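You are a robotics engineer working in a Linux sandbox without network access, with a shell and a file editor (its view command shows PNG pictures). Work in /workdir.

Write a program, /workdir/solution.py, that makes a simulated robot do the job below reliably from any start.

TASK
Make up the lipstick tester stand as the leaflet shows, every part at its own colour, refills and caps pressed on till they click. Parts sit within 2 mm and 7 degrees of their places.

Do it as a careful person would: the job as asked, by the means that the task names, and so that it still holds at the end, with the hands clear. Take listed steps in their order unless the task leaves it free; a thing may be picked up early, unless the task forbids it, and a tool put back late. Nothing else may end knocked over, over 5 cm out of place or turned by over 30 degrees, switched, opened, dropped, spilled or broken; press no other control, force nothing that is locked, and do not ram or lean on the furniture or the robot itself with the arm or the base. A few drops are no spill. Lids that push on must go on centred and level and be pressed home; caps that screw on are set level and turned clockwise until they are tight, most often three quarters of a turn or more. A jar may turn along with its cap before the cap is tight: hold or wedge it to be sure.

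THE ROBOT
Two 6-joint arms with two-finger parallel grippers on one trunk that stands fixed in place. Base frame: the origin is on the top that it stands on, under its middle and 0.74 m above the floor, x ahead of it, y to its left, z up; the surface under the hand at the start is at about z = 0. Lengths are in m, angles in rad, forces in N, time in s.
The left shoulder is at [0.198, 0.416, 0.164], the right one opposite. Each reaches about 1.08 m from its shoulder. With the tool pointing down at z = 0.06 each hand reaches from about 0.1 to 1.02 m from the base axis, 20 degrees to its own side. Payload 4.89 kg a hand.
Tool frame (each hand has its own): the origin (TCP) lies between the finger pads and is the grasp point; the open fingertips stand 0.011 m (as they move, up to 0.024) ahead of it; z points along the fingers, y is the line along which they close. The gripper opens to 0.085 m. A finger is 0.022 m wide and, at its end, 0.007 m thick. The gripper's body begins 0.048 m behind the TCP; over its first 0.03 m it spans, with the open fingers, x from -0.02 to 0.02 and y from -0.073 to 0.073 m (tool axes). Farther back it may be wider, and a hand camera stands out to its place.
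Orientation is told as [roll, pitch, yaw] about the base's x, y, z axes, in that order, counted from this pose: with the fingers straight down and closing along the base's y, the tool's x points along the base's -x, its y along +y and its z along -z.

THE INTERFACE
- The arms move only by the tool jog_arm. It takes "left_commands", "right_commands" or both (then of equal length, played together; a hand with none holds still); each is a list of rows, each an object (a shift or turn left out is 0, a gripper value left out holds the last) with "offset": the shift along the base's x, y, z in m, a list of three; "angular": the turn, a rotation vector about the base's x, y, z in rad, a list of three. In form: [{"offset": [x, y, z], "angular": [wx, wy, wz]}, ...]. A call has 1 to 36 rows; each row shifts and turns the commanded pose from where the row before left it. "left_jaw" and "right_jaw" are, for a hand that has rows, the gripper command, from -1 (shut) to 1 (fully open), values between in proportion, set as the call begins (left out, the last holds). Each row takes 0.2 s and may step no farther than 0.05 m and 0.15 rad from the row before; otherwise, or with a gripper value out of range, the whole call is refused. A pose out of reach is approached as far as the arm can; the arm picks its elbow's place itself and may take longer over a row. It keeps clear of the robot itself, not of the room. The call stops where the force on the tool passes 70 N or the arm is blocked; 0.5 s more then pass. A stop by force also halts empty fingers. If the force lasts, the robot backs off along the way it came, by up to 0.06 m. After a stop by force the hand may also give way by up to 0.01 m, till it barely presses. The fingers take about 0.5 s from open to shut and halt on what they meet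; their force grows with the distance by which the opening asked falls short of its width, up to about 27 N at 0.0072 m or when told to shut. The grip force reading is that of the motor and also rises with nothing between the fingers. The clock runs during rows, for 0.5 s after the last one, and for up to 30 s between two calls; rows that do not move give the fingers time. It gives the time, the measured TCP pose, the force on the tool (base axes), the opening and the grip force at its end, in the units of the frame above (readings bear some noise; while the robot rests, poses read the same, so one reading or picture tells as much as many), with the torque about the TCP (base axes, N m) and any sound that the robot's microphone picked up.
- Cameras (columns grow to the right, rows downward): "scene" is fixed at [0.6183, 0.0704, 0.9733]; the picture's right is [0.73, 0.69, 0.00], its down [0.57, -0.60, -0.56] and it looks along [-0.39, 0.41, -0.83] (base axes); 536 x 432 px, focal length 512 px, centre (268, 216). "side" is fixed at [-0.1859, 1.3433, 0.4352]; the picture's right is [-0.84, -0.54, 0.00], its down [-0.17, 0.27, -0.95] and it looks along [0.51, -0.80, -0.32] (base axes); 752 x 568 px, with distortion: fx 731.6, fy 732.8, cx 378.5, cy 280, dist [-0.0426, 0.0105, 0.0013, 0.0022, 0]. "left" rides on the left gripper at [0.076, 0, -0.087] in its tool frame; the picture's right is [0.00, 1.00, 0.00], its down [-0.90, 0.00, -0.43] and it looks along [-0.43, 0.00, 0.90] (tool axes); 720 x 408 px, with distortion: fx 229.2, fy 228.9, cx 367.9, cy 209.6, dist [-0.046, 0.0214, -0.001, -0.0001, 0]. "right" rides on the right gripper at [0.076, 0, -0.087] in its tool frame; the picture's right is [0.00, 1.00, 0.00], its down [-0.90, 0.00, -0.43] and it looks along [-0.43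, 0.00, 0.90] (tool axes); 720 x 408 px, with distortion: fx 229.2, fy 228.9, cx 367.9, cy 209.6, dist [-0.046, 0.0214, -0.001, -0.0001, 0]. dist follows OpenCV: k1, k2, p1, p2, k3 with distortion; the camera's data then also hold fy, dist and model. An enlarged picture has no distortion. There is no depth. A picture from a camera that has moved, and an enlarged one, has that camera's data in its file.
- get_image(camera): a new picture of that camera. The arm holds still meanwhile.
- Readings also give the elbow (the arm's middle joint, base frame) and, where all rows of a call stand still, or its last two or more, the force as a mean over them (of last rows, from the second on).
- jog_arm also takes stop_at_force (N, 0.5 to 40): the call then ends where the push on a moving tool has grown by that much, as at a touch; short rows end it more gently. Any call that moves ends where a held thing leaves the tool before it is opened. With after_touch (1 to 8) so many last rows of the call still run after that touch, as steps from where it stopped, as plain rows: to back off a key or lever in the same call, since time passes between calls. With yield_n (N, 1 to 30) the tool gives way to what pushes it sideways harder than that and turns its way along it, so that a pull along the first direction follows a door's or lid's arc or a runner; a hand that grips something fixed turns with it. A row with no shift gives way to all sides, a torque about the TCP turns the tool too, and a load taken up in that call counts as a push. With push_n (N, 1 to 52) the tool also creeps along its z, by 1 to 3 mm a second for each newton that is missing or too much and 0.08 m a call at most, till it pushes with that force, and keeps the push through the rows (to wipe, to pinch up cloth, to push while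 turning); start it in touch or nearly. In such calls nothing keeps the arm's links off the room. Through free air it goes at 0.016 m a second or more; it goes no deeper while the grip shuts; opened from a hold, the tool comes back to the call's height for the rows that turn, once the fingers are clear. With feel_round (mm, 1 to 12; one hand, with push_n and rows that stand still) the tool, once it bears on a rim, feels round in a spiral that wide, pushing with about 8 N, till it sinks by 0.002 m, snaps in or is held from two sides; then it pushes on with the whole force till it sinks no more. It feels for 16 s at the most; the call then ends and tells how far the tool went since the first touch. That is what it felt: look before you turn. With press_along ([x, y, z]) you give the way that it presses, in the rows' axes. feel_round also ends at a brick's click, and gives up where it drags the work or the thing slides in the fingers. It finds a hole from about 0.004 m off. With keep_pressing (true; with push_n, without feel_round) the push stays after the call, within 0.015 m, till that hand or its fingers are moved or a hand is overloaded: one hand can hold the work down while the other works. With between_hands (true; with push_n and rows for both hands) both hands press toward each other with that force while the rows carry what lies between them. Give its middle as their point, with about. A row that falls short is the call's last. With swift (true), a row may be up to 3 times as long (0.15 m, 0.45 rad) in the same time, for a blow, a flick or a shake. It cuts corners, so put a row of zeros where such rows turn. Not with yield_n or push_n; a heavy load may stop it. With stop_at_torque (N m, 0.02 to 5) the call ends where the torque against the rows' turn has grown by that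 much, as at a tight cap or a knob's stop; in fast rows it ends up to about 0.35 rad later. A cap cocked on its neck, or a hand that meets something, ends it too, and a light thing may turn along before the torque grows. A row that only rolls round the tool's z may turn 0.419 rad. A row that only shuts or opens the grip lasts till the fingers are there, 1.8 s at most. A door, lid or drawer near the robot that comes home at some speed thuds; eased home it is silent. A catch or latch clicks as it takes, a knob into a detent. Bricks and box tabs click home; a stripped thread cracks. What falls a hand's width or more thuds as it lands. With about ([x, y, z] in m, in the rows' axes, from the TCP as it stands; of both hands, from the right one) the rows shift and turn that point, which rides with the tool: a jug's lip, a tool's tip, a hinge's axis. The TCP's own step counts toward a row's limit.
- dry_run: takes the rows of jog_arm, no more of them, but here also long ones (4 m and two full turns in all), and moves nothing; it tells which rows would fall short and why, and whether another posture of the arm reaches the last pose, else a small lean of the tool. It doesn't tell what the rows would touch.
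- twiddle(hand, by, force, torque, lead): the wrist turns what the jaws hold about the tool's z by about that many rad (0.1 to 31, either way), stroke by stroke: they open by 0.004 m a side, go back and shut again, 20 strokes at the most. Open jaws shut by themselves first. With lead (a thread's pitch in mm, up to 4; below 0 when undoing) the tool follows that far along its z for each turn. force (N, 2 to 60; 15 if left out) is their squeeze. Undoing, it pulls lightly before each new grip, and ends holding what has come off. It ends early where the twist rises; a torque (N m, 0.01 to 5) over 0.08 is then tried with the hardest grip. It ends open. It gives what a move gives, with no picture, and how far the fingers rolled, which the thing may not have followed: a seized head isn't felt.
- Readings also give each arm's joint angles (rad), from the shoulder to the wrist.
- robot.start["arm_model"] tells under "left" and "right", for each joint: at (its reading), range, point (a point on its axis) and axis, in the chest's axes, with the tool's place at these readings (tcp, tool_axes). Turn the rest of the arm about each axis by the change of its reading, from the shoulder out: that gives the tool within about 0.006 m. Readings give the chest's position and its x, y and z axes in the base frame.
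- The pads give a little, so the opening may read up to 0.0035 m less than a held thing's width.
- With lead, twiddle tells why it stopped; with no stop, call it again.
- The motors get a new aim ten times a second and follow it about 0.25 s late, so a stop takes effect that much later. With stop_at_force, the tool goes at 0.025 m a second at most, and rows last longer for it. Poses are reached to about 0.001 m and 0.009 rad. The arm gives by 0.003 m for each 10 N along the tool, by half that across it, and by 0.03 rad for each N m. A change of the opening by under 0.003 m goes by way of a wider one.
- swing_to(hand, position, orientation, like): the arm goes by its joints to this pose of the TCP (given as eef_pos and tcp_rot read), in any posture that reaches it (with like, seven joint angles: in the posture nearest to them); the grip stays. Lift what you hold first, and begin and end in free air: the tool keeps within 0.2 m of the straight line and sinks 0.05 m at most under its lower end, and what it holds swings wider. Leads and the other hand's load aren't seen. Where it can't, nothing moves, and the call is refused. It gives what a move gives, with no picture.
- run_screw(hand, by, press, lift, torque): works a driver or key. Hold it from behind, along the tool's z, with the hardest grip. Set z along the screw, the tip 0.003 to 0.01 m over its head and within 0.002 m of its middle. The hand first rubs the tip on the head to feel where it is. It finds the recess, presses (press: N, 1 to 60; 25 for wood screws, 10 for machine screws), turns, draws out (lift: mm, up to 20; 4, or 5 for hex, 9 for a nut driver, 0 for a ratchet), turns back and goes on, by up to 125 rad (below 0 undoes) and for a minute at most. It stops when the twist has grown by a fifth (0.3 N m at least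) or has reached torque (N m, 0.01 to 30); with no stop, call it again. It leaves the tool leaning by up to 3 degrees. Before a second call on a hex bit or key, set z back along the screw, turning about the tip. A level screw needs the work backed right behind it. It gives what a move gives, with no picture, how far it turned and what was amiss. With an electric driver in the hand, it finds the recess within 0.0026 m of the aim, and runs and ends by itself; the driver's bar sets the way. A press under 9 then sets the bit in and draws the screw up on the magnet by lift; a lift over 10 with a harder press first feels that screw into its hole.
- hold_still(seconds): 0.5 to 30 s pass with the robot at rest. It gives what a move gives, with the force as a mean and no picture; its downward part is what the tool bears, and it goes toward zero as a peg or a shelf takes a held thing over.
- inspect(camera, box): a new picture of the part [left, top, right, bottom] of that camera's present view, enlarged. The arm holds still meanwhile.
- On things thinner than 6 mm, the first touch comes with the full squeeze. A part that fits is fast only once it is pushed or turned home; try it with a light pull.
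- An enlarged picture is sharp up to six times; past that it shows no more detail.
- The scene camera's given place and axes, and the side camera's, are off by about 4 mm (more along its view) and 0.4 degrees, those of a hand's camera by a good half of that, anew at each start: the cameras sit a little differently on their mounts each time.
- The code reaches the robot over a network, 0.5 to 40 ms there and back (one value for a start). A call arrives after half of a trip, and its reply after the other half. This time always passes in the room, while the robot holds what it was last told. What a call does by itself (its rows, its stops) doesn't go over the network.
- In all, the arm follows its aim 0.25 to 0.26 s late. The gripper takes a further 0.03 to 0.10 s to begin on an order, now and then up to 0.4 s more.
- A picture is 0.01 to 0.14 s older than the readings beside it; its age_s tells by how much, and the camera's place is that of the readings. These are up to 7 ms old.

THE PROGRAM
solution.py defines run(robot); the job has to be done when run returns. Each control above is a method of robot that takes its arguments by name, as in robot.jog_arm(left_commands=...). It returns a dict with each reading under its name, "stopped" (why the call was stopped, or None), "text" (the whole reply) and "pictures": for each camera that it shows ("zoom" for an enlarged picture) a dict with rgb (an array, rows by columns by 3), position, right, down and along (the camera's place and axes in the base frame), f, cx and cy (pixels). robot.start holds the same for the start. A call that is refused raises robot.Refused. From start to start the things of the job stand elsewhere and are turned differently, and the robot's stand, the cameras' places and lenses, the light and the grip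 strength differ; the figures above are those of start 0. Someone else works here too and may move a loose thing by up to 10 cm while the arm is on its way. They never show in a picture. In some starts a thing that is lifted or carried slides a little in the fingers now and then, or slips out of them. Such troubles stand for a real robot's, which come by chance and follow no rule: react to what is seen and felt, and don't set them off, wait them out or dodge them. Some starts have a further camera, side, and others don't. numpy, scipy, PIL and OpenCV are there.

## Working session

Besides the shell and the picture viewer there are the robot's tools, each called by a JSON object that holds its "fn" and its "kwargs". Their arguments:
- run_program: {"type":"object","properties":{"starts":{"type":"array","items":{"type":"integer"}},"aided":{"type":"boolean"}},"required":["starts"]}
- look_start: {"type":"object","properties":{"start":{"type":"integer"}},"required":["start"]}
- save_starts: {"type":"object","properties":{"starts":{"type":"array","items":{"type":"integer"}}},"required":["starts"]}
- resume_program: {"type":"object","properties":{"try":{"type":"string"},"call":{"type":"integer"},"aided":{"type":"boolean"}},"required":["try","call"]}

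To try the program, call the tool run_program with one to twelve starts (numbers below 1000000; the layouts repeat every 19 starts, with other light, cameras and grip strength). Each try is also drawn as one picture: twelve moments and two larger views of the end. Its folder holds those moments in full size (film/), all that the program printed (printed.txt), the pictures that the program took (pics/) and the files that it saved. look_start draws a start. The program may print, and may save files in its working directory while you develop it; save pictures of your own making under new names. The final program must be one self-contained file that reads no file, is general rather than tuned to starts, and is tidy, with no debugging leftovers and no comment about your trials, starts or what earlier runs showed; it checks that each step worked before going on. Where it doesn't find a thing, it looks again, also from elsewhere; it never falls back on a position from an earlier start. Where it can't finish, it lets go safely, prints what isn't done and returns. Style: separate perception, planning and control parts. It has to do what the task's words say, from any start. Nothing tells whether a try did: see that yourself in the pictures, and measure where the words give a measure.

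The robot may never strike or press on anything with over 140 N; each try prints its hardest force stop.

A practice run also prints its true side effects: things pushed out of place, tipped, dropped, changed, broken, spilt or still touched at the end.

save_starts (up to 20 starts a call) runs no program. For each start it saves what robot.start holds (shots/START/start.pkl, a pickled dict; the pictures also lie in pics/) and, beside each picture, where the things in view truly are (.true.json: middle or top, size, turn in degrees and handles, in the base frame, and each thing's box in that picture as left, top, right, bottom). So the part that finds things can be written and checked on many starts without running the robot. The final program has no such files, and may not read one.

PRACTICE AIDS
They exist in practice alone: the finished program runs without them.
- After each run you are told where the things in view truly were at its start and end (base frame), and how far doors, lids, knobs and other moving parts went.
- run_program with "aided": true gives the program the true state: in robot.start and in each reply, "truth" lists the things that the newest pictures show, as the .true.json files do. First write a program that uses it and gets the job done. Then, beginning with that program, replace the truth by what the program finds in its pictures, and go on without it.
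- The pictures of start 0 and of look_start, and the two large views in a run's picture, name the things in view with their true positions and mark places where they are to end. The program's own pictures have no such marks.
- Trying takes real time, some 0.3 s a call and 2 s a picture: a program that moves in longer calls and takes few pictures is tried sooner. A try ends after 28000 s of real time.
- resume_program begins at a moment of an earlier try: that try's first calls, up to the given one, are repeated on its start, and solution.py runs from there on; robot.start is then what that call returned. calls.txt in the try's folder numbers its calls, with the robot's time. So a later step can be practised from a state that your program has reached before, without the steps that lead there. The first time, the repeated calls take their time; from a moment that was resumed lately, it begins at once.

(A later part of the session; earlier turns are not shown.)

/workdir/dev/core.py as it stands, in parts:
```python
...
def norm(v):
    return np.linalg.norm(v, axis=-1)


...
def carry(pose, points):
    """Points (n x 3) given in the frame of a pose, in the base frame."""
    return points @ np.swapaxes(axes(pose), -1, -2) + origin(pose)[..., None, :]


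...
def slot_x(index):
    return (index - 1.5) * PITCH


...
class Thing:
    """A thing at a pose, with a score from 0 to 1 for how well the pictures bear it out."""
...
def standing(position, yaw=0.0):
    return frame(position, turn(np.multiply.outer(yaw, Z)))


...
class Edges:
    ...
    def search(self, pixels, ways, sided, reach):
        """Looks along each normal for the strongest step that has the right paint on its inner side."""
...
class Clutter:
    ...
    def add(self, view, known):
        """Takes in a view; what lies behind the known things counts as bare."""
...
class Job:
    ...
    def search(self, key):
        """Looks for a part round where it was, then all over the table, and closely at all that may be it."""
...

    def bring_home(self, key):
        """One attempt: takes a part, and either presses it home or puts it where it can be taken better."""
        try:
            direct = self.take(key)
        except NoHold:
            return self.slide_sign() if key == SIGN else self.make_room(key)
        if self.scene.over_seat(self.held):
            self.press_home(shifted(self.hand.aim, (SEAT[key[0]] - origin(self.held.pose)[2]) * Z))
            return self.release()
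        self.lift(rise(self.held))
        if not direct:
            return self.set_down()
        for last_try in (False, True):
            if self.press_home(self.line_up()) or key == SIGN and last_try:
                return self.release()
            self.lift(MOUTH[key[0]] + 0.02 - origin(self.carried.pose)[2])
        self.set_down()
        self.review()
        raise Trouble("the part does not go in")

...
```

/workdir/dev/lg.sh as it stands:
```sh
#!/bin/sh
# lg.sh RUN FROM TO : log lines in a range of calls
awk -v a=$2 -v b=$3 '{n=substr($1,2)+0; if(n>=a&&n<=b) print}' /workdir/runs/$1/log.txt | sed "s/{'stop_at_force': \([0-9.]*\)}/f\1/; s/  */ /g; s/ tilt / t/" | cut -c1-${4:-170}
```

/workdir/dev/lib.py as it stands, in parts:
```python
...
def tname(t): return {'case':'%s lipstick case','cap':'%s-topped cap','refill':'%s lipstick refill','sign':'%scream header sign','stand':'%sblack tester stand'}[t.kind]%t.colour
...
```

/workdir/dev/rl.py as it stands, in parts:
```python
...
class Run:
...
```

```bash
cd /workdir && cat > dev/an.py <<'E'
import re,sys,glob,numpy as np
# an.py RUNPREFIX : anomalies in the logs
for f in sorted(glob.glob(f'/workdir/runs/{sys.argv[1]}*/log.txt')):
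    name=f.split('/')[-2][-3:]; done=set(); out=[]
    for l in open(f):
        l=re.sub(r' +',' ',l.strip()); l=re.sub(r' \d+s ',' ',l,1)
        m=re.search(r'^#\d+ (see_\w+|locate_stand).* s(\d\.\d+) d\((.*?)\) a\((.*?)\) err \((.*?)\) tilt (\d+)/(\d+)',l)
        if m:
            e=np.array(m.group(5).split(),float); t=abs(int(m.group(6))-int(m.group(7)))
            lim=3.5 if 'see_gripped sign' in l or 'stand' in m.group(1) or 'see_held sign' in l else 2.2
            if abs(e[:2]).max()>lim or abs(e[2])>3 or t>3: out.append(re.sub(r' a\(.*?\)','',l))
        elif re.search('TROUBLE|FAULT|set_down|make_room|slide_sign|search|find_stand_again',l) or re.search(r'see_seated [23] None|see_(held|gripped|loose|stand) None',l): out.append(l[:110])
        elif 'bring_home' in l:
            k=l.split('bring_home')[1]
            if k in done: out.append(l.replace('bring_home','again'))
            done.add(k)
    if out: print(name,' | '.join(out)[:int(sys.argv[2]) if len(sys.argv)>2 else 900])
E
python3 dev/an.py 032; cat dev/t6.py | head -30; ls runs/032_start160
```

```text
160 #84 TROUBLE the fingers did not close on the part | #86 again [('case', 'pink')] | #86 search [('case', 'pink')] | #178 set_down | #186 again [('refill', 'orange')] | #188 TROUBLE the arm did not get where it was sent | #188 again [('refill', 'orange')] | #188 search [('refill', 'orange')] | #296 see_held orange cap s0.71 d(1.1 0.1 3.6) err (0.7 0.3 -1.0) tilt 4/0 | #299 see_held orange cap s0.75 d(-0.0 0.0 -0.0) err (1.2 0.5 -1.3) tilt 0/4
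161 #324 find_stand_again
162 #48 see_loose None | #48 TROUBLE the part is not where it was | #48 again [('case', 'purple')] | #48 search [('case', 'purple')] | #117 TROUBLE the part is not in the fingers | #117 again [('case', 'orange')] | #117 search [('case', 'orange')] | #274 find_stand_again | #444 again [('sign', '')]
164 #134 set_down | #142 again [('refill', 'purple')]
166 #143 see_seated 1 purple refill s0.87 d(0.1 0.2 2.6) err (-0.1 -0.1 3.1) tilt 0/0
167 #60 see_loose None | #60 TROUBLE the part is not where it was | #60 again [('case', 'orange')] | #60 search [('case', 'orange')] | #350 again [('sign', '')]
169 #196 see_held red refill s0.65 d(-0.0 -0.1 -0.0) err (0.7 2.7 0.4) tilt 0/1 | #199 see_held red refill s0.68 d(-0.0 -0.1 0.0) err (0.5 2.7 0.6) tilt 0/0
import sys,os; sys.path.insert(0,'/workdir/dev')
from rl import *
for d in sorted(glob.glob('/workdir/runs/'+sys.argv[1]+'_*')):
    name=os.path.basename(d)
    R=Run(name); out=[]
    for e in R.events:
        if e[0]=='see_seated' and e[2][0]==c.SIGN and len(e[6])>1:
            try: sc=R.scene(e)
            except FileNotFoundError: sc=[x for x in e[2] if isinstance(x,c.Scene)][0]
            vs=R.views(e); s=c.see_seated(c.SIGN,vs,sc); T=e[5]['cream header sign']
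            out.append('%d %s true t%d z%.3f'%(e[1],s and 's%.2f t%.1f z%.4f home %s'%(s.score,np.degrees(s.tilt),s.middle[2],c.is_home(s,sc)),T['tilt'],T['centre'][2]))
    for o in out: print(name,o)
calls.txt
film
film.png
log.txt
maps.pkl
pics
printed.txt
rec.pkl
solution.py/workdir/dev/an.py:6: DeprecationWarning: 'count' is passed as positional argument
  l=re.sub(r' +',' ',l.strip()); l=re.sub(r' \d+s ',' ',l,1)
```

```bash
cd /workdir && sed -i "s/' ',l,1)/' ',l,count=1)/" dev/an.py; sh dev/lg.sh 032_start160 76 86 150; sh dev/lg.sh 032_start160 184 190 200;  python3 - <<'E'
import sys; sys.path.insert(0,'/workdir/dev')
from rl import *
R=Run('032_start160')
for n in (186,187,188):
    nm,k,r=R.calls[n-1]; print(n,nm,len(k.get('left_commands',[])),r['left_eef_pos'],r['left_tcp_rot'],r['left_joint angles'],r['stopped'],[ (x,r[x]) for x in r if 'reach' in x or 'short' in x])
print(R.calls[187][2]['text'][:600])
E
```

```text
#77 121s see_stand stand s0.95 d(-0.2 0.5 0.0) a(0.0 0.0 0.1) err (0.5 0.5 0.0) t0/0
#77 121s see_seated 1 orange case s0.96 d(-0.2 -0.2 -0.5) a(0.0 0.0 0.0) err (-0.7 1.1 -0.5) t0/0
#77 121s bring_home [('case', 'pink')]
#77 121s transfer c1.2 lean 0 doubt 0.0 direct True
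#80 125s see_loose pink case s0.61 d(-0.8 -0.7 0.0) a(0.0 0.0 0.1) err (-0.3 -0.2 0.0) t0/0
#82 129s jog f4 (233.7 780.0 48.7) F (0.7 0.1 -0.3) w40.5 
#83 130s jog f4 (233.1 779.7 41.9) F (-0.2 0.2 0.3) w40.5 
#84 132s TROUBLE the fingers did not close on the part
#86 136s bring_home [('case', 'pink')]
#86 136s search [('case', 'pink')]
#186 334s bring_home [('refill', 'orange')]
#186 334s transfer c0.8 lean 0 doubt 0.0 direct True
#188 336s TROUBLE the arm did not get where it was sent
#188 336s bring_home [('refill', 'orange')]
#188 336s search [('refill', 'orange')]
186 jog_arm 2 [0.1522, 0.0251, 0.0643] [-0.007, 1.178, -1.843] [1.295, 0.648, 0.0, 1.635, 1.161, 2.066, -0.229] None []
187 jog_arm 2 [0.1519, 0.025, 0.0644] [-0.007, 1.18, -1.843] [1.295, 0.648, 0.0, 1.634, 1.161, 2.066, -0.229] None []
188 jog_arm 24 [0.1551, 0.0122, 0.1016] [-0.007, 1.178, -1.843] [1.295, 0.62, 0.0, 1.566, 1.065, 2.065, -0.229] None [('left hand out of reach, approached as far as the arm can', 'row 3 (row 3: the arm would meet the other arm; short by 0.014 m and 0.0 rad)')]
time: 336.1
left_eef_pos: [0.1551, 0.0122, 0.1016]
left_tcp_rot: [-0.007, 1.178, -1.843]
left_force: [0.3, -1.2, 0.2]
left_torque: [-0.03, 0.0, 0.0]
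left_gripper_width: 0.0344
left_gripper_force: 0.1
left_joint angles: [1.295, 0.62, 0.0, 1.566, 1.065, 2.065, -0.229]
left_elbow: [0.121, 0.1818, 0.5103]
left hand out of reach, approached as far as the arm can: row 3 (row 3: the arm would meet the other arm; short by 0.014 m and 0.0 rad)
right_eef_pos: [0.5054, -0.0229, 0.883]
right_tcp_rot: [1.571, -0.921, -1.071]
right_force: [-0.1, 0.2, 1.2]
right_torque: [0.01, 0.01, -0.01]
right_gripper_widt
```

```bash
cd /workdir && python3 - <<'E'
import sys; sys.path.insert(0,'/workdir/dev')
from rl import *
R=Run('032_start160')
for n in range(83,87):
    nm,k,r=R.calls[n-1]; print(n,nm,k.get('left_jaw'),r['time'],r['left_gripper_width'],r['left_gripper_force'],r['stopped'])
# all closings: duration and width
import collections
for name in sorted(glob.glob('/workdir/runs/032_*')):
    R=Run(name.split('/')[-1]); o=[]
    for i,(nm,k,r) in enumerate(R.calls):
        if k.get('left_jaw')==-1:
            nxt=R.calls[i+1][2]
            if abs(nxt['left_gripper_width']-r['left_gripper_width'])>0.0012 and 'left_jaw' not in R.calls[i+1][1]: o.append((i+1,r['left_gripper_width'],nxt['left_gripper_width']))
    print(name[-3:],o)
E
sh dev/lg.sh 032_start160 86 104 130 | grep -v see_stand | head -8
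```

```text
83 jog_arm None 130.0 0.0405 0.0 None
84 jog_arm -1.0 131.5 0.0 21.4 None
85 jog_arm -0.04705882352941182 132.6 0.04 0.0 None
86 jog_arm None 135.7 0.04 0.1 None
#86 136s bring_home [('case', 'pink')]
#86 136s search [('case', 'pink')]
#94 150s locate_stand stand s0.97 d(-0.1 -0.1 0.0) a(0.0 0.0 -0.0) err (0.4 0.4 0.0) t0/0
#94 150s find_parts purple case 0.70 err (-0.1 -0.3 0.0) t0/0; pink cap 0.70 err (-0.4 0.1 0.0) tilt 0/0; purple cap 0.68 err (-0.
#94 150s transfer c0.9 lean 0 doubt 0.0 direct True
#96 156s see_loose pink case s0.97 d(0.8 -0.5 0.0) a(0.0 0.0 1.0) err (0.6 0.0 0.0) t0/0
#98 160s jog f4 (148.1 827.1 50.1) F (0.6 0.5 0.6) w40.0 
#99 161s jog f4 (149.5 826.8 41.8) F (-0.3 -0.6 0.0) w40.0 Traceback (most recent call last):
  File "<stdin>", line 13, in <module>
KeyError: 'left_gripper_width'
```

```bash
cd /workdir && cat > dev/endchk.py <<'E'
import sys; sys.path.insert(0,'/workdir/dev')
from rl import *
for d in sorted(glob.glob('/workdir/runs/'+sys.argv[1]+'_*')):
    R=Run(d.split('/')[-1]); T={}
    for _,_,r in R.calls:
        for t in r.get('truth') or []: T[t['name']]=t
    S=T['black tester stand']; P=c.standing(np.array(S['centre'])*(1,1,0),np.radians(S['yaw'])); inv=np.linalg.inv(P)
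    worst=0; o=[]
    for kind,z in (('case',.030),('refill',.059),('cap',.074)):
        for k,col in enumerate(c.COLOURS):
            t=T[tname(c.Thing(kind,col,None))]; p=c.carry(inv,np.array([t['centre']]))[0]; e=1e3*np.linalg.norm(p-(c.slot_x(k),c.WELL_Y,z))
            worst=max(worst,e)
            if t['tilt']>2: o.append((t['name'],t['tilt']))
    t=T['cream header sign']; p=c.carry(inv,np.array([t['centre']]))[0]
    print(d[-3:],'worst %.1f'%worst,'sign',(1e3*(p-(0,c.SLOT_Y,.062))).round(1),'tilt',t['tilt'],'clicks',sum('snap' in str(r.get('heard')) for _,_,r in R.calls),o)
E
python3 dev/endchk.py 032
```

```text
160 worst 1.4 sign [0.6 0.2 0. ] tilt 0 clicks 8 []
161 worst 1.0 sign [0.3 0.  0. ] tilt 0 clicks 8 []
162 worst 1.4 sign [0.9 0.3 0. ] tilt 0 clicks 8 []
163 worst 1.2 sign [-0.6 -0.9  0. ] tilt 0 clicks 8 []
164 worst 0.7 sign [-0.4  0.7  0. ] tilt 0 clicks 8 []
165 worst 1.9 sign [0.4 0.  0. ] tilt 0 clicks 8 []
166 worst 1.2 sign [-0.3  0.5  0. ] tilt 0 clicks 8 []
167 worst 0.7 sign [-1.2 -0.2  0. ] tilt 0 clicks 8 []
168 worst 1.3 sign [-0.1 -0.1  0. ] tilt 0 clicks 8 []
169 worst 1.0 sign [ 1.5 -0.   0. ] tilt 0 clicks 8 []
```

```bash
cd /workdir && for r in 025 026 029 031; do python3 dev/endchk.py $r 2>&1 | awk '{printf "%s ", $0; print ""}' | sed 's/clicks/c/; s/worst/w/; s/  */ /g' | tr '\n' ';'; echo; done; python3 - <<'E'
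import sys; sys.path.insert(0,'/workdir/dev')
from rl import *
R=Run('032_start169'); 
print([t for t in R.calls[-1][2].get('truth') or R.calls[-2][2].get('truth') if 'sign' in t['name'] or 'stand' in t['name']])
E
```

```text
118 w 1.4 sign [-0.6 0.2 0. ] tilt 0 c 8 [] ;119 w 1.8 sign [-0.3 -0.8 0. ] tilt 0 c 8 [] ;120 w 312.0 sign [300. 146.4 -7. ] tilt 0 c 3 [('orange lipstick refill', 97)] ;121 w 1.4 sign [-1.4 0. 0. ] tilt 0 c 8 [] ;122 w 1.0 sign [-0.9 -0.2 0. ] tilt 0 c 8 [] ;123 w 1.5 sign [ 0.2 -1. 0. ] tilt 0 c 8 [] ;124 w 1.0 sign [0.1 0.9 0. ] tilt 0 c 8 [] ;125 w 0.4 sign [-0.6 -0.9 0. ] tilt 0 c 8 [] ;126 w 1.0 sign [0.3 0.1 0. ] tilt 0 c 8 [] ;127 w 1.4 sign [ 1. -1. 0.] tilt 0 c 8 [] ;
128 w 1.3 sign [1.6 0.8 7. ] tilt 6 c 8 [] ;129 w 1.3 sign [ 0.8 0. -0. ] tilt 0 c 8 [] ;130 w 1.0 sign [0.9 0.1 0. ] tilt 0 c 8 [] ;131 w 1.1 sign [0.5 0.1 0. ] tilt 0 c 8 [] ;132 w 408.5 sign [ 107.7 -302.7 -7. ] tilt 0 c 7 [('orange-topped cap', 180)] ;133 w 1.1 sign [-0.7 -0.1 0. ] tilt 0 c 8 [] ;134 w 6.3 sign [-236.7 -380.3 -60. ] tilt 90 c 8 [('purple lipstick case', 6), ('purple lipstick refill', 6), ('purple-topped cap', 6)] ;135 w 1.3 sign [0.4 0.1 0. ] tilt 0 c 8 [] ;136 w 1.2 sign [ 0.1 -0.1 0. ] tilt 0 c 8 [] ;139 w 1.2 sign [-0.1 0.1 0. ] tilt 0 c 8 [] ;
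140 w 1.4 sign [-0.4 0. 0. ] tilt 0 c 8 [] ;141 w 1.3 sign [-0.7 0.7 0. ] tilt 0 c 8 [] ;142 w 1.5 sign [-0.7 0. 0. ] tilt 0 c 8 [] ;143 w 0.7 sign [0.9 0.3 0. ] tilt 0 c 8 [] ;144 w 1.2 sign [-0.3 0.1 0. ] tilt 0 c 8 [] ;145 w 1.0 sign [0.9 0. 0. ] tilt 0 c 8 [] ;146 w 0.0 sign [0. 0. 0.] tilt 0 c 8 [] ;147 w 1.5 sign [-1.3 0.3 0. ] tilt 0 c 8 [] ;148 w 0.7 sign [0.2 0.1 0. ] tilt 0 c 8 [] ;149 w 0.9 sign [ 1.1 -0.8 0. ] tilt 0 c 8 [] ;
150 w 1.1 sign [ 0.4 -0.9 0. ] tilt 0 c 8 [] ;152 w 1.2 sign [-0.4 0.1 0. ] tilt 0 c 8 [] ;159 w 1.5 sign [-0.4 0. 0. ] tilt 0 c 8 [] ;
[{'name': 'black tester stand', 'centre': [0.25, 0.615, 0.013], 'size': [0.2, 0.1, 0.026], 'yaw': -86.0, 'tilt': 0, 'foot_top_z': [0.0, 0.026]}, {'name': 'cream header sign', 'centre': [0.286, 0.616, 0.062], 'size': [0.14, 0.004, 0.1], 'yaw': -86.0, 'tilt': 0, 'foot_top_z': [0.012, 0.112]}]
```

{"fn": "run_program", "kwargs": {"starts": [170,171,172,173,174,175,176,177,178,179,180,181], "aided": true}}

```text
start 170: the program ran to its end; ended at 625 s after 356 calls; force stops 0; side effects: none; picture: runs/033_start170/film.png
truly, at the start (base frame, m): black tester stand middle [0.259, 0.584, 0.013], turned 6.0 degrees; red lipstick case middle [0.156, 0.799, 0.018], turned 45.0 degrees; orange lipstick case middle [0.205, 0.693, 0.018], turned -4.0 degrees; pink lipstick case middle [0.325, 0.876, 0.018], turned 86.0 degrees; purple lipstick case middle [0.435, 0.704, 0.018], turned 178.0 degrees; cream header sign middle [0.394, 0.33, 0.055], turned -97.0 degrees; red lipstick refill middle [0.288, 0.242, 0.031], turned 180.0 degrees; red-topped cap middle [0.314, 0.708, 0.024], turned -129.0 degrees; orange lipstick refill middle [0.041, 0.553, 0.009], turned -132.0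 degrees; orange-topped cap middle [0.397, 0.864, 0.024], turned -151.0 degrees; pink lipstick refill middle [0.306, 0.361, 0.039], turned -75.0 degrees; pink-topped cap middle [0.261, 0.793, 0.024], turned 4.0 degrees; purple lipstick refill middle [0.293, 0.408, 0.039], turned -75.0 degrees; purple-topped cap middle [0.358, 0.805, 0.024], turned 98.0 degrees; spray pump middle [0.355, 0.13, 0.057], turned -90.0 degrees; leaflet middle [0.639, 0.025, 0.133], turned -90.0 degrees
truly, at the end (base frame, m): black tester stand middle [0.259, 0.584, 0.013], turned 6.0 degrees; red lipstick case middle [0.193, 0.564, 0.03], turned -84.0 degrees; orange lipstick case middle [0.238, 0.569, 0.03], turned 6.0 degrees; pink lipstick case middle [0.284, 0.574, 0.03], turned 96.0 degrees; purple lipstick case middle [0.329, 0.579, 0.03], turned -174.0 degrees; cream header sign middle [0.256, 0.619, 0.062], turned 7.0 degrees; red lipstick refill middle [0.193, 0.564, 0.059], turned 127.0 degrees; red-topped cap middle [0.193, 0.564, 0.074], turned 57.0 degrees; orange lipstick refill middle [0.238, 0.569, 0.059], turned -133.0 degrees; orange-topped cap middle [0.238, 0.569, 0.074], turned -55.0 degrees; pink lipstick refill middle [0.284, 0.574, 0.059], turned -54.0 degrees; pink-topped cap middle [0.284, 0.574, 0.074], turned -139.0 degrees; purple lipstick refill middle [0.329, 0.579, 0.059], turned -24.0 degrees; purple-topped cap middle [0.329, 0.579, 0.074], turned 106.0 degrees; refill holder middle [0.277, 0.379, 0.014], turned -75.0 degrees; slotted sign holder middle [0.393, 0.33, 0.009], turned -97.0 degrees
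#74 118s feel_round 
The tester stand is made up.
#356 625s end cpu 66 rss 229

start 171: the program ran to its end; ended at 550 s after 275 calls; force stops 0; side effects: none; picture: runs/033_start171/film.png
truly, at the start (base frame, m): black tester stand middle [0.293, 0.58, 0.013], turned -105.0 degrees; red lipstick case middle [0.135, 0.521, 0.018], turned 45.0 degrees; orange lipstick case middle [0.313, 0.858, 0.018], turned 140.0 degrees; pink lipstick case middle [0.297, 0.797, 0.018], turned -73.0 degrees; purple lipstick case middle [0.44, 0.567, 0.018], turned -23.0 degrees; cream header sign middle [0.434, 0.323, 0.055], turned -88.0 degrees; red-topped cap middle [0.427, 0.835, 0.024], turned 105.0 degrees; orange-topped cap middle [0.47, 0.665, 0.024], turned 40.0 degrees; pink lipstick refill middle [0.368, 0.187, 0.031], turned 2.0 degrees; pink-topped cap middle [0.371, 0.779, 0.024], turned 117.0 degrees; purple lipstick refill middle [0.368, 0.258, 0.031], turned -164.0 degrees; purple-topped cap middle [0.306, 0.736, 0.024], turned 80.0 degrees; spray pump middle [0.355, 0.08, 0.057], turned -90.0 degrees; leaflet middle [0.639, -0.025, 0.133], turned -90.0 degrees; pump holder middle [0.355, 0.08, 0.041], turned -90.0 degrees; neroli flask middle [0.245, 0.125, 0.041], turned -76.0 degrees
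truly, at the end (base frame, m): black tester stand middle [0.293, 0.58, 0.013], turned -105.0 degrees; red lipstick case middle [0.3, 0.649, 0.03], turned 75.0 degrees; orange lipstick case middle [0.288, 0.605, 0.03], turned -104.0 degrees; pink lipstick case middle [0.275, 0.56, 0.03], turned -105.0 degrees; purple lipstick case middle [0.265, 0.516, 0.03], turned -15.0 degrees; cream header sign middle [0.434, 0.323, 0.055], turned -88.0 degrees; red lipstick refill middle [0.3, 0.649, 0.059], turned -12.0 degrees; red-topped cap middle [0.427, 0.835, 0.024], turned 105.0 degrees; orange lipstick refill middle [0.051, 0.268, 0.009], turned -17.0 degrees; orange-topped cap middle [0.47, 0.665, 0.024], turned 40.0 degrees; pink lipstick refill middle [0.275, 0.56, 0.059], turned 32.0 degrees; pink-topped cap middle [0.371, 0.779, 0.024], turned 117.0 degrees; purple lipstick refill middle [0.265, 0.516, 0.059], turned -164.0 degrees; purple-topped cap middle [0.306, 0.736, 0.024], turned 80.0 degrees; leaflet middle [0.62, 0.546, 0.133], turned -93.0 degrees; slotted sign holder middle [0.434, 0.323, 0.009], turned -88.0 degrees
#61 100s feel_round 
#163 284s feel_round 
#189 329s TROUBLE there is no way to take the part
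#189 329s TROUBLE there is no way to take the part
#197 351s TROUBLE there is no way to take the part
#197 351s TROUBLE there is no way to take the part
#205 376s TROUBLE there is no way to take the part
Not done: orange refill, red cap, orange cap, pink cap, purple cap, sign
#275 550s end cpu 68 rss 229

start 172: the program ran to its end; ended at 690 s after 366 calls; force stops 0; side effects: none; picture: runs/033_start172/film.png
truly, at the start (base frame, m): black tester stand middle [0.169, 0.206, 0.013], turned 155.0 degrees; red lipstick case middle [0.326, 0.302, 0.018], turned 3.0 degrees; orange lipstick case middle [0.158, 0.388, 0.018], turned 45.0 degrees; pink lipstick case middle [0.454, 0.155, 0.018], turned -40.0 degrees; purple lipstick case middle [0.226, 0.005, 0.018], turned 1.0 degrees; cream header sign middle [0.445, -0.237, 0.055], turned -100.0 degrees; red lipstick refill middle [0.062, -0.119, 0.031], turned 87.0 degrees; red-topped cap middle [0.331, 0.441, 0.024], turned 120.0 degrees; orange lipstick refill middle [0.281, 0.002, 0.031], turned 100.0 degrees; orange-topped cap middle [0.319, 0.195, 0.024], turned 169.0 degrees; pink-topped cap middle [0.465, 0.268, 0.024], turned 12.0 degrees; purple lipstick refill middle [0.141, -0.014, 0.031], turned -162.0 degrees; purple-topped cap middle [0.369, 0.188, 0.024], turned -29.0 degrees; leaflet middle [0.639, -0.475, 0.133], turned -90.0 degrees; slotted sign holder middle [0.445, -0.237, 0.009], turned -100.0 degrees; spray pump middle [0.355, -0.37, 0.057], turned -90.0 degrees
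truly, at the end (base frame, m): black tester stand middle [0.168, 0.205, 0.013], turned 154.0 degrees; red lipstick case middle [0.236, 0.186, 0.03], turned -26.0 degrees; orange lipstick case middle [0.195, 0.206, 0.03], turned 64.0 degrees; pink lipstick case middle [0.153, 0.226, 0.03], turned 64.0 degrees; purple lipstick case middle [0.111, 0.245, 0.03], turned -116.0 degrees; cream header sign middle [0.153, 0.172, 0.062], turned 154.0 degrees; red lipstick refill middle [0.236, 0.186, 0.059], turned 45.0 degrees; red-topped cap middle [0.236, 0.186, 0.074], turned -11.0 degrees; orange lipstick refill middle [0.195, 0.206, 0.059], turned 14.0 degrees; orange-topped cap middle [0.195, 0.206, 0.074], turned 142.0 degrees; pink lipstick refill middle [0.153, 0.226, 0.059], turned 114.0 degrees; pink-topped cap middle [0.153, 0.226, 0.074], turned 77.0 degrees; purple lipstick refill middle [0.111, 0.245, 0.059], turned 171.0 degrees; purple-topped cap middle [0.111, 0.245, 0.074], turned 159.0 degrees
#104 188s feel_round 
#260 474s feel_round 
#282 516s feel_round 
The tester stand is made up.
#366 690s end cpu 67 rss 225

start 173: the program ran to its end; ended at 816 s after 446 calls; force stops 0; side effects: none; picture: runs/033_start173/film.png
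truly, at the start (base frame, m): black tester stand middle [0.2, 0.66, 0.013], turned 49.0 degrees; red lipstick case middle [0.343, 0.789, 0.018], turned -35.0 degrees; orange lipstick case middle [0.336, 0.611, 0.018], turned -157.0 degrees; pink lipstick case middle [0.34, 0.896, 0.018], turned 80.0 degrees; purple lipstick case middle [0.252, 0.799, 0.018], turned -28.0 degrees; cream header sign middle [0.406, 0.318, 0.055], turned -88.0 degrees; red-topped cap middle [0.403, 0.76, 0.024], turned 116.0 degrees; orange lipstick refill middle [0.259, 0.352, 0.031], turned 114.0 degrees; orange-topped cap middle [0.367, 0.718, 0.024], turned 100.0 degrees; pink lipstick refill middle [0.262, 0.186, 0.031], turned 94.0 degrees; pink-topped cap middle [0.47, 0.636, 0.024], turned 172.0 degrees; purple lipstick refill middle [0.326, 0.383, 0.031], turned 151.0 degrees; purple-topped cap middle [0.417, 0.685, 0.024], turned 170.0 degrees; spray pump middle [0.355, 0.08, 0.057], turned -90.0 degrees; leaflet middle [0.639, -0.025, 0.133], turned -90.0 degrees; pump holder middle [0.355, 0.08, 0.041], turned -90.0 degrees
truly, at the end (base frame, m): black tester stand middle [0.2, 0.66, 0.013], turned 49.0 degrees; red lipstick case middle [0.164, 0.6, 0.03], turned -131.0 degrees; orange lipstick case middle [0.194, 0.635, 0.03], turned -131.0 degrees; pink lipstick case middle [0.224, 0.67, 0.03], turned 139.0 degrees; purple lipstick case middle [0.254, 0.705, 0.03], turned 139.0 degrees; cream header sign middle [0.173, 0.684, 0.062], turned 49.0 degrees; red lipstick refill middle [0.164, 0.6, 0.059], turned 169.0 degrees; red-topped cap middle [0.164, 0.6, 0.074], turned -44.0 degrees; orange lipstick refill middle [0.194, 0.635, 0.059], turned -153.0 degrees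; orange-topped cap middle [0.194, 0.635, 0.074], turned 164.0 degrees; pink lipstick refill middle [0.224, 0.67, 0.059], turned 98.0 degrees; pink-topped cap middle [0.224, 0.67, 0.074], turned -170.0 degrees; purple lipstick refill middle [0.254, 0.705, 0.059], turned -160.0 degrees; purple-topped cap middle [0.254, 0.705, 0.074], turned -142.0 degrees
#47 76s TROUBLE the part is not in the fingers
#94 183s TROUBLE the part is not in the fingers
#352 651s feel_round 
The tester stand is made up.
#446 816s end cpu 76 rss 229

start 174: the program ran to its end; ended at 912 s after 478 calls; force stops 0; side effects: none; picture: runs/033_start174/film.png
truly, at the start (base frame, m): black tester stand middle [0.197, 0.692, 0.013], turned -77.0 degrees; red lipstick case middle [0.403, 0.529, 0.018], turned -145.0 degrees; orange lipstick case middle [0.465, 0.729, 0.018], turned -101.0 degrees; pink lipstick case middle [0.322, 0.538, 0.018], turned -146.0 degrees; purple lipstick case middle [0.377, 0.636, 0.018], turned -70.0 degrees; cream header sign middle [0.424, 0.254, 0.055], turned -53.0 degrees; red lipstick refill middle [0.18, 0.255, 0.031], turned -63.0 degrees; red-topped cap middle [0.307, 0.867, 0.024], turned -73.0 degrees; orange lipstick refill middle [0.173, 0.467, 0.031], turned -73.0 degrees; orange-topped cap middle [0.454, 0.791, 0.024], turned 106.0 degrees; pink lipstick refill middle [0.28, 0.241, 0.031], turned -112.0 degrees; pink-topped cap middle [0.362, 0.756, 0.024], turned -82.0 degrees; purple lipstick refill middle [0.21, 0.407, 0.031], turned 152.0 degrees; purple-topped cap middle [0.383, 0.797, 0.024], turned -70.0 degrees; leaflet middle [0.639, 0.025, 0.133], turned -90.0 degrees; spray pump middle [0.355, 0.13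, 0.057], turned -90.0 degrees
truly, at the end (base frame, m): black tester stand middle [0.197, 0.692, 0.013], turned -77.0 degrees; red lipstick case middle [0.17, 0.756, 0.03], turned -77.0 degrees; orange lipstick case middle [0.181, 0.712, 0.03], turned 13.0 degrees; pink lipstick case middle [0.191, 0.667, 0.03], turned -167.0 degrees; purple lipstick case middle [0.2, 0.622, 0.03], turned 103.0 degrees; cream header sign middle [0.233, 0.699, 0.062], turned 103.0 degrees; red lipstick refill middle [0.17, 0.756, 0.059], turned 63.0 degrees; red-topped cap middle [0.17, 0.756, 0.074], turned -1.0 degrees; orange lipstick refill middle [0.181, 0.712, 0.059], turned 15.0 degrees; orange-topped cap middle [0.181, 0.712, 0.074], turned -105.0 degrees; pink lipstick refill middle [0.191, 0.667, 0.059], turned -84.0 degrees; pink-topped cap middle [0.191, 0.667, 0.074], turned -55.0 degrees; purple lipstick refill middle [0.2, 0.622, 0.059], turned 164.0 degrees; purple-topped cap middle [0.2, 0.622, 0.074], turned -61.0 degrees; refill holder middle [0.26, 0.32, 0.014], turned -90.0 degrees
#52 81s TROUBLE the fingers did not close on the part
#89 180s TROUBLE the part is not in the fingers
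#121 263s TROUBLE the part is not in the fingers
#137 289s feel_round 
#318 623s feel_round 
#366 715s feel_round 
The tester stand is made up.
#478 912s end cpu 99 rss 229

start 175: the program ran to its end; ended at 603 s after 339 calls; force stops 0; side effects: none; picture: runs/033_start175/film.png
truly, at the start (base frame, m): black tester stand middle [0.265, 0.585, 0.013], turned -153.0 degrees; red lipstick case middle [0.313, 0.736, 0.018], turned 140.0 degrees; orange lipstick case middle [0.235, 0.806, 0.018], turned 153.0 degrees; pink lipstick case middle [0.46, 0.723, 0.018], turned -179.0 degrees; purple lipstick case middle [0.288, 0.8, 0.018], turned 19.0 degrees; cream header sign middle [0.43, 0.289, 0.055], turned -95.0 degrees; red lipstick refill middle [0.256, 0.247, 0.031], turned -122.0 degrees; red-topped cap middle [0.325, 0.931, 0.024], turned -122.0 degrees; orange lipstick refill middle [0.201, 0.435, 0.038], turned -132.0 degrees; orange-topped cap middle [0.266, 0.877, 0.024], turned -68.0 degrees; pink lipstick refill middle [0.332, 0.281, 0.031], turned -78.0 degrees; pink-topped cap middle [0.442, 0.851, 0.024], turned -69.0 degrees; purple lipstick refill middle [0.367, 0.401, 0.031], turned -11.0 degrees; purple-topped cap middle [0.382, 0.72, 0.024], turned -124.0 degrees; spray pump middle [0.355, 0.13, 0.057], turned -90.0 degrees; leaflet middle [0.639, 0.025, 0.133], turned -90.0 degrees
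truly, at the end (base frame, m): black tester stand middle [0.265, 0.585, 0.013], turned -153.0 degrees; red lipstick case middle [0.321, 0.627, 0.03], turned 28.0 degrees; orange lipstick case middle [0.28, 0.607, 0.03], turned 117.0 degrees; pink lipstick case middle [0.239, 0.585, 0.03], turned 27.0 degrees; purple lipstick case middle [0.199, 0.564, 0.03], turned -153.0 degrees; cream header sign middle [0.282, 0.553, 0.062], turned 27.0 degrees; red lipstick refill middle [0.321, 0.627, 0.059], turned 11.0 degrees; red-topped cap middle [0.321, 0.627, 0.074], turned -108.0 degrees; orange lipstick refill middle [0.28, 0.607, 0.059], turned -133.0 degrees; orange-topped cap middle [0.28, 0.607, 0.074], turned -145.0 degrees; pink lipstick refill middle [0.239, 0.585, 0.059], turned 70.0 degrees; pink-topped cap middle [0.239, 0.585, 0.074], turned -16.0 degrees; purple lipstick refill middle [0.199, 0.564, 0.059], turned 47.0 degrees; purple-topped cap middle [0.199, 0.564, 0.074], turned 68.0 degrees; refill holder middle [0.241, 0.376, 0.014], turned -112.0 degrees; leaflet middle [0.61, 0.533, 0.133], turned -85.0 degrees
The tester stand is made up.
#339 603s end cpu 56 rss 229

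start 176: the program ran to its end; ended at 663 s after 367 calls; force stops 0; side effects: none; picture: runs/033_start176/film.png
truly, at the start (base frame, m): black tester stand middle [0.228, 0.116, 0.013], turned -97.0 degrees; red lipstick case middle [0.357, 0.246, 0.018], turned -84.0 degrees; orange lipstick case middle [0.366, 0.172, 0.018], turned -39.0 degrees; pink lipstick case middle [0.306, 0.323, 0.018], turned -92.0 degrees; purple lipstick case middle [0.225, 0.335, 0.018], turned -47.0 degrees; cream header sign middle [0.377, -0.228, 0.055], turned -80.0 degrees; red lipstick refill middle [0.138, -0.117, 0.031], turned -93.0 degrees; red-topped cap middle [0.304, 0.411, 0.024], turned -36.0 degrees; orange lipstick refill middle [0.111, -0.055, 0.031], turned -26.0 degrees; orange-topped cap middle [0.443, 0.367, 0.024], turned 64.0 degrees; pink lipstick refill middle [0.291, -0.252, 0.039], turned -98.0 degrees; pink-topped cap middle [0.385, 0.328, 0.024], turned 15.0 degrees; purple lipstick refill middle [0.195, -0.076, 0.031], turned -14.0 degrees; purple-topped cap middle [0.469, 0.194, 0.024], turned 28.0 degrees; leaflet middle [0.615, 0.133, 0.133], turned -85.0 degrees; slotted sign holder middle [0.377, -0.228, 0.009], turned -80.0 degrees
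truly, at the end (base frame, m): black tester stand middle [0.228, 0.116, 0.013], turned -97.0 degrees; red lipstick case middle [0.224, 0.186, 0.03], turned -7.0 degrees; orange lipstick case middle [0.218, 0.14, 0.03], turned 84.0 degrees; pink lipstick case middle [0.214, 0.094, 0.03], turned 83.0 degrees; purple lipstick case middle [0.208, 0.049, 0.03], turned -97.0 degrees; cream header sign middle [0.263, 0.111, 0.062], turned -97.0 degrees; red lipstick refill middle [0.224, 0.186, 0.059], turned -84.0 degrees; red-topped cap middle [0.224, 0.186, 0.074], turned -27.0 degrees; orange lipstick refill middle [0.218, 0.14, 0.059], turned -92.0 degrees; orange-topped cap middle [0.218, 0.14, 0.074], turned 58.0 degrees; pink lipstick refill middle [0.214, 0.094, 0.059], turned -60.0 degrees; pink-topped cap middle [0.214, 0.094, 0.074], turned -112.0 degrees; purple lipstick refill middle [0.208, 0.049, 0.059], turned 99.0 degrees; purple-topped cap middle [0.208, 0.049, 0.074], turned -68.0 degrees; refill holder middle [0.271, -0.225, 0.014], turned -98.0 degrees; leaflet middle [0.615, 0.133, 0.133], turned -85.0 degrees
#42 73s TROUBLE the fingers did not close on the part
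The tester stand is made up.
#367 663s end cpu 66 rss 225

start 177: the program ran to its end; ended at 675 s after 392 calls; force stops 0; side effects: none; picture: runs/033_start177/film.png
truly, at the start (base frame, m): black tester stand middle [0.217, 0.594, 0.013], turned -94.0 degrees; red lipstick case middle [0.388, 0.581, 0.018], turned 91.0 degrees; orange lipstick case middle [0.349, 0.692, 0.018], turned -62.0 degrees; pink lipstick case middle [0.225, 0.817, 0.018], turned -70.0 degrees; purple lipstick case middle [0.242, 0.926, 0.018], turned -109.0 degrees; cream header sign middle [0.378, 0.282, 0.055], turned -85.0 degrees; red-topped cap middle [0.361, 0.932, 0.024], turned 88.0 degrees; orange lipstick refill middle [0.192, 0.346, 0.01], turned -163.0 degrees; orange-topped cap middle [0.401, 0.835, 0.024], turned 89.0 degrees; pink lipstick refill middle [0.32, 0.263, 0.031], turned -3.0 degrees; pink-topped cap middle [0.293, 0.752, 0.024], turned 88.0 degrees; purple lipstick refill middle [0.295, 0.379, 0.039], turned -87.0 degrees; purple-topped cap middle [0.444, 0.665, 0.024], turned 49.0 degrees; spray pump middle [0.355, 0.13, 0.057], turned -90.0 degrees; pump holder middle [0.355, 0.13, 0.041], turned -90.0 degrees; leaflet middle [0.639, 0.025, 0.133], turned -90.0 degrees
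truly, at the end (base frame, m): black tester stand middle [0.217, 0.594, 0.013], turned -94.0 degrees; red lipstick case middle [0.211, 0.665, 0.03], turned 86.0 degrees; orange lipstick case middle [0.207, 0.618, 0.03], turned -4.0 degrees; pink lipstick case middle [0.203, 0.573, 0.03], turned -5.0 degrees; purple lipstick case middle [0.201, 0.527, 0.03], turned -94.0 degrees; cream header sign middle [0.254, 0.592, 0.062], turned -94.0 degrees; red lipstick refill middle [0.211, 0.665, 0.059], turned -6.0 degrees; red-topped cap middle [0.211, 0.665, 0.074], turned 173.0 degrees; orange lipstick refill middle [0.207, 0.618, 0.059], turned -52.0 degrees; orange-topped cap middle [0.207, 0.618, 0.074], turned -140.0 degrees; pink lipstick refill middle [0.203, 0.573, 0.059], turned -158.0 degrees; pink-topped cap middle [0.203, 0.573, 0.074], turned 129.0 degrees; purple lipstick refill middle [0.201, 0.527, 0.059], turned -62.0 degrees; purple-topped cap middle [0.201, 0.527, 0.074], turned -77.0 degrees; refill holder middle [0.271, 0.354, 0.014], turned -87.0 degrees; leaflet middle [0.604, 0.504, 0.133], turned -89.0 degrees
#78 117s feel_round 
#120 185s feel_round 
#305 524s feel_round 
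The tester stand is made up.
#392 675s end cpu 62 rss 229

start 178: the program ran to its end; ended at 611 s after 342 calls; force stops 0; side effects: none; picture: runs/033_start178/film.png
truly, at the start (base frame, m): black tester stand middle [0.289, 0.63, 0.013], turned 1.0 degrees; red lipstick case middle [0.355, 0.888, 0.018], turned -10.0 degrees; orange lipstick case middle [0.48, 0.561, 0.018], turned -136.0 degrees; pink lipstick case middle [0.295, 0.806, 0.018], turned 34.0 degrees; purple lipstick case middle [0.228, 0.772, 0.018], turned -51.0 degrees; cream header sign middle [0.414, 0.37, 0.055], turned -111.0 degrees; red-topped cap middle [0.478, 0.918, 0.024], turned 40.0 degrees; orange lipstick refill middle [0.193, 0.454, 0.031], turned -76.0 degrees; orange-topped cap middle [0.461, 0.755, 0.024], turned -98.0 degrees; pink lipstick refill middle [0.338, 0.385, 0.031], turned 76.0 degrees; pink-topped cap middle [0.34, 0.789, 0.024], turned -12.0 degrees; purple lipstick refill middle [0.29, 0.395, 0.031], turned -150.0 degrees; purple-topped cap middle [0.408, 0.816, 0.024], turned 13.0 degrees; spray pump middle [0.355, 0.13, 0.057], turned -90.0 degrees; pump holder middle [0.355, 0.13, 0.041], turned -90.0 degrees; neroli flask middle [0.245, 0.175, 0.041], turned -76.0 degrees
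truly, at the end (base frame, m): black tester stand middle [0.287, 0.629, 0.013], turned 1.0 degrees; red lipstick case middle [0.218, 0.616, 0.03], turned 91.0 degrees; orange lipstick case middle [0.264, 0.617, 0.03], turned 1.0 degrees; pink lipstick case middle [0.31, 0.618, 0.03], turned -89.0 degrees; purple lipstick case middle [0.356, 0.618, 0.03], turned -89.0 degrees; cream header sign middle [0.287, 0.665, 0.062], turned 1.0 degrees; red lipstick refill middle [0.218, 0.616, 0.059], turned 40.0 degrees; red-topped cap middle [0.218, 0.616, 0.074], turned -65.0 degrees; orange lipstick refill middle [0.264, 0.617, 0.059], turned -75.0 degrees; orange-topped cap middle [0.264, 0.617, 0.074], turned 53.0 degrees; pink lipstick refill middle [0.31, 0.618, 0.059], turned 77.0 degrees; pink-topped cap middle [0.31, 0.618, 0.074], turned -163.0 degrees; purple lipstick refill middle [0.356, 0.618, 0.059], turned 166.0 degrees; purple-topped cap middle [0.356, 0.618, 0.074], turned 14.0 degrees; leaflet middle [0.629, 0.624, 0.133], turned -92.0 degrees; slotted sign holder middle [0.413, 0.371, 0.009], turned -111.0 degrees
#93 147s feel_round 
The tester stand is made up.
#342 611s end cpu 57 rss 229

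start 179: the program ran to its end; ended at 684 s after 384 calls; force stops 0; side effects: none; picture: runs/033_start179/film.png
truly, at the start (base frame, m): black tester stand middle [0.288, 0.567, 0.013], turned -27.0 degrees; red lipstick case middle [0.159, 0.841, 0.018], turned 76.0 degrees; orange lipstick case middle [0.279, 0.739, 0.018], turned 42.0 degrees; pink lipstick case middle [0.233, 0.78, 0.018], turned 81.0 degrees; purple lipstick case middle [0.271, 0.692, 0.018], turned 46.0 degrees; cream header sign middle [0.36, 0.329, 0.055], turned -93.0 degrees; red lipstick refill middle [0.172, 0.171, 0.031], turned 55.0 degrees; red-topped cap middle [0.299, 0.817, 0.024], turned -102.0 degrees; orange lipstick refill middle [0.158, 0.266, 0.009], turned -134.0 degrees; orange-topped cap middle [0.303, 0.859, 0.024], turned -57.0 degrees; pink lipstick refill middle [0.283, 0.308, 0.039], turned -75.0 degrees; pink-topped cap middle [0.364, 0.766, 0.024], turned 161.0 degrees; purple lipstick refill middle [0.271, 0.354, 0.039], turned -75.0 degrees; purple-topped cap middle [0.376, 0.71, 0.024], turned -104.0 degrees; spray pump middle [0.355, 0.08, 0.057], turned -90.0 degrees; leaflet middle [0.639, -0.025, 0.133], turned -90.0 degrees
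truly, at the end (base frame, m): black tester stand middle [0.288, 0.567, 0.013], turned -27.0 degrees; red lipstick case middle [0.221, 0.588, 0.03], turned 153.0 degrees; orange lipstick case middle [0.262, 0.568, 0.03], turned 153.0 degrees; pink lipstick case middle [0.304, 0.546, 0.03], turned 63.0 degrees; purple lipstick case middle [0.344, 0.525, 0.03], turned 63.0 degrees; cream header sign middle [0.305, 0.599, 0.062], turned -27.0 degrees; red lipstick refill middle [0.221, 0.588, 0.059], turned -76.0 degrees; red-topped cap middle [0.221, 0.588, 0.074], turned 112.0 degrees; orange lipstick refill middle [0.262, 0.568, 0.059], turned 153.0 degrees; orange-topped cap middle [0.262, 0.568, 0.074], turned -9.0 degrees; pink lipstick refill middle [0.304, 0.546, 0.059], turned -72.0 degrees; pink-topped cap middle [0.304, 0.546, 0.074], turned 89.0 degrees; purple lipstick refill middle [0.344, 0.525, 0.059], turned -88.0 degrees; purple-topped cap middle [0.344, 0.525, 0.074], turned -132.0 degrees; slotted sign holder middle [0.359, 0.329, 0.009], turned -93.0 degrees; refill holder middle [0.253, 0.322, 0.014], turned -75.0 degrees
#101 166s feel_round 
#254 451s feel_round 
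#276 488s feel_round 
The tester stand is made up.
#384 684s end cpu 64 rss 229

start 180: the program ran to its end; ended at 765 s after 408 calls; force stops 0; side effects: none; picture: runs/033_start180/film.png
truly, at the start (base frame, m): black tester stand middle [0.278, 0.521, 0.013], turned -178.0 degrees; red lipstick case middle [0.111, 0.655, 0.018], turned -138.0 degrees; orange lipstick case middle [0.443, 0.672, 0.018], turned 91.0 degrees; pink lipstick case middle [0.234, 0.724, 0.018], turned 41.0 degrees; purple lipstick case middle [0.368, 0.824, 0.018], turned -16.0 degrees; cream header sign middle [0.367, 0.316, 0.055], turned -90.0 degrees; red-topped cap middle [0.288, 0.868, 0.024], turned -108.0 degrees; orange lipstick refill middle [0.243, 0.409, 0.031], turned 128.0 degrees; orange-topped cap middle [0.404, 0.87, 0.024], turned -138.0 degrees; pink lipstick refill middle [0.278, 0.253, 0.039], turned -103.0 degrees; pink-topped cap middle [0.338, 0.632, 0.024], turned 176.0 degrees; purple lipstick refill middle [0.294, 0.396, 0.031], turned -165.0 degrees; purple-topped cap middle [0.285, 0.7, 0.024], turned -151.0 degrees; spray pump middle [0.355, 0.13, 0.057], turned -90.0 degrees; pump holder middle [0.355, 0.13, 0.041], turned -90.0 degrees; neroli flask middle [0.245, 0.175, 0.041], turned -76.0 degrees
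truly, at the end (base frame, m): black tester stand middle [0.277, 0.52, 0.013], turned -178.0 degrees; red lipstick case middle [0.346, 0.534, 0.03], turned -178.0 degrees; orange lipstick case middle [0.3, 0.533, 0.03], turned 92.0 degrees; pink lipstick case middle [0.254, 0.531, 0.03], turned 90.0 degrees; purple lipstick case middle [0.209, 0.53, 0.03], turned 92.0 degrees; cream header sign middle [0.279, 0.484, 0.062], turned -178.0 degrees; red lipstick refill middle [0.346, 0.534, 0.059], turned -28.0 degrees; red-topped cap middle [0.346, 0.534, 0.074], turned -121.0 degrees; orange lipstick refill middle [0.3, 0.533, 0.059], turned 145.0 degrees; orange-topped cap middle [0.3, 0.533, 0.074], turned 119.0 degrees; pink lipstick refill middle [0.254, 0.531, 0.059], turned -41.0 degrees; pink-topped cap middle [0.254, 0.531, 0.074], turned -109.0 degrees; purple lipstick refill middle [0.209, 0.53, 0.059], turned -103.0 degrees; purple-topped cap middle [0.209, 0.53, 0.074], turned -54.0 degrees; slotted sign holder middle [0.367, 0.316, 0.009], turned -91.0 degrees; leaflet middle [0.593, 0.583, 0.133], turned -91.0 degrees
#73 111s feel_round 
#236 417s feel_round 
#280 490s feel_round 
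#296 516s TROUBLE the part is not in the fingers
#314 552s TROUBLE the part is not in the fingers
#361 666s feel_round 
The tester stand is made up.
#408 764s end cpu 75 rss 229

start 181: the program ran to its end; ended at 670 s after 369 calls; force stops 0; side effects: none; picture: runs/033_start181/film.png
truly, at the start (base frame, m): black tester stand middle [0.183, 0.663, 0.013], turned -57.0 degrees; red lipstick case middle [0.3, 0.822, 0.018], turned 141.0 degrees; orange lipstick case middle [0.477, 0.929, 0.018], turned -123.0 degrees; pink lipstick case middle [0.223, 0.847, 0.018], turned -56.0 degrees; purple lipstick case middle [0.185, 0.457, 0.018], turned 85.0 degrees; cream header sign middle [0.412, 0.288, 0.055], turned -87.0 degrees; red lipstick refill middle [0.257, 0.257, 0.039], turned -90.0 degrees; red-topped cap middle [0.397, 0.881, 0.024], turned -101.0 degrees; orange lipstick refill middle [0.181, 0.316, 0.009], turned 53.0 degrees; orange-topped cap middle [0.326, 0.876, 0.024], turned 56.0 degrees; pink lipstick refill middle [0.305, 0.257, 0.039], turned -90.0 degrees; pink-topped cap middle [0.359, 0.749, 0.024], turned 34.0 degrees; purple lipstick refill middle [0.312, 0.506, 0.031], turned 45.0 degrees; purple-topped cap middle [0.416, 0.607, 0.024], turned 9.0 degrees; leaflet middle [0.639, 0.025, 0.133], turned -90.0 degrees; spray pump middle [0.355, 0.13, 0.057], turned -90.0 degrees
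truly, at the end (base frame, m): black tester stand middle [0.183, 0.663, 0.013], turned -57.0 degrees; red lipstick case middle [0.136, 0.714, 0.03], turned -147.0 degrees; orange lipstick case middle [0.16, 0.676, 0.03], turned 33.0 degrees; pink lipstick case middle [0.186, 0.637, 0.03], turned -147.0 degrees; purple lipstick case middle [0.211, 0.599, 0.03], turned 123.0 degrees; cream header sign middle [0.214, 0.683, 0.062], turned -57.0 degrees; red lipstick refill middle [0.136, 0.714, 0.059], turned 108.0 degrees; red-topped cap middle [0.136, 0.714, 0.074], turned 8.0 degrees; orange lipstick refill middle [0.16, 0.676, 0.059], turned -31.0 degrees; orange-topped cap middle [0.16, 0.676, 0.074], turned 148.0 degrees; pink lipstick refill middle [0.186, 0.637, 0.059], turned 3.0 degrees; pink-topped cap middle [0.186, 0.637, 0.074], turned 111.0 degrees; purple lipstick refill middle [0.211, 0.599, 0.059], turned 87.0 degrees; purple-topped cap middle [0.211, 0.599, 0.074], turned -34.0 degrees; leaflet middle [0.576, 0.604, 0.133], turned -87.0 degrees
#141 243s TROUBLE the part is not in the fingers
The tester stand is made up.
#369 670s end cpu 65 rss 229
```

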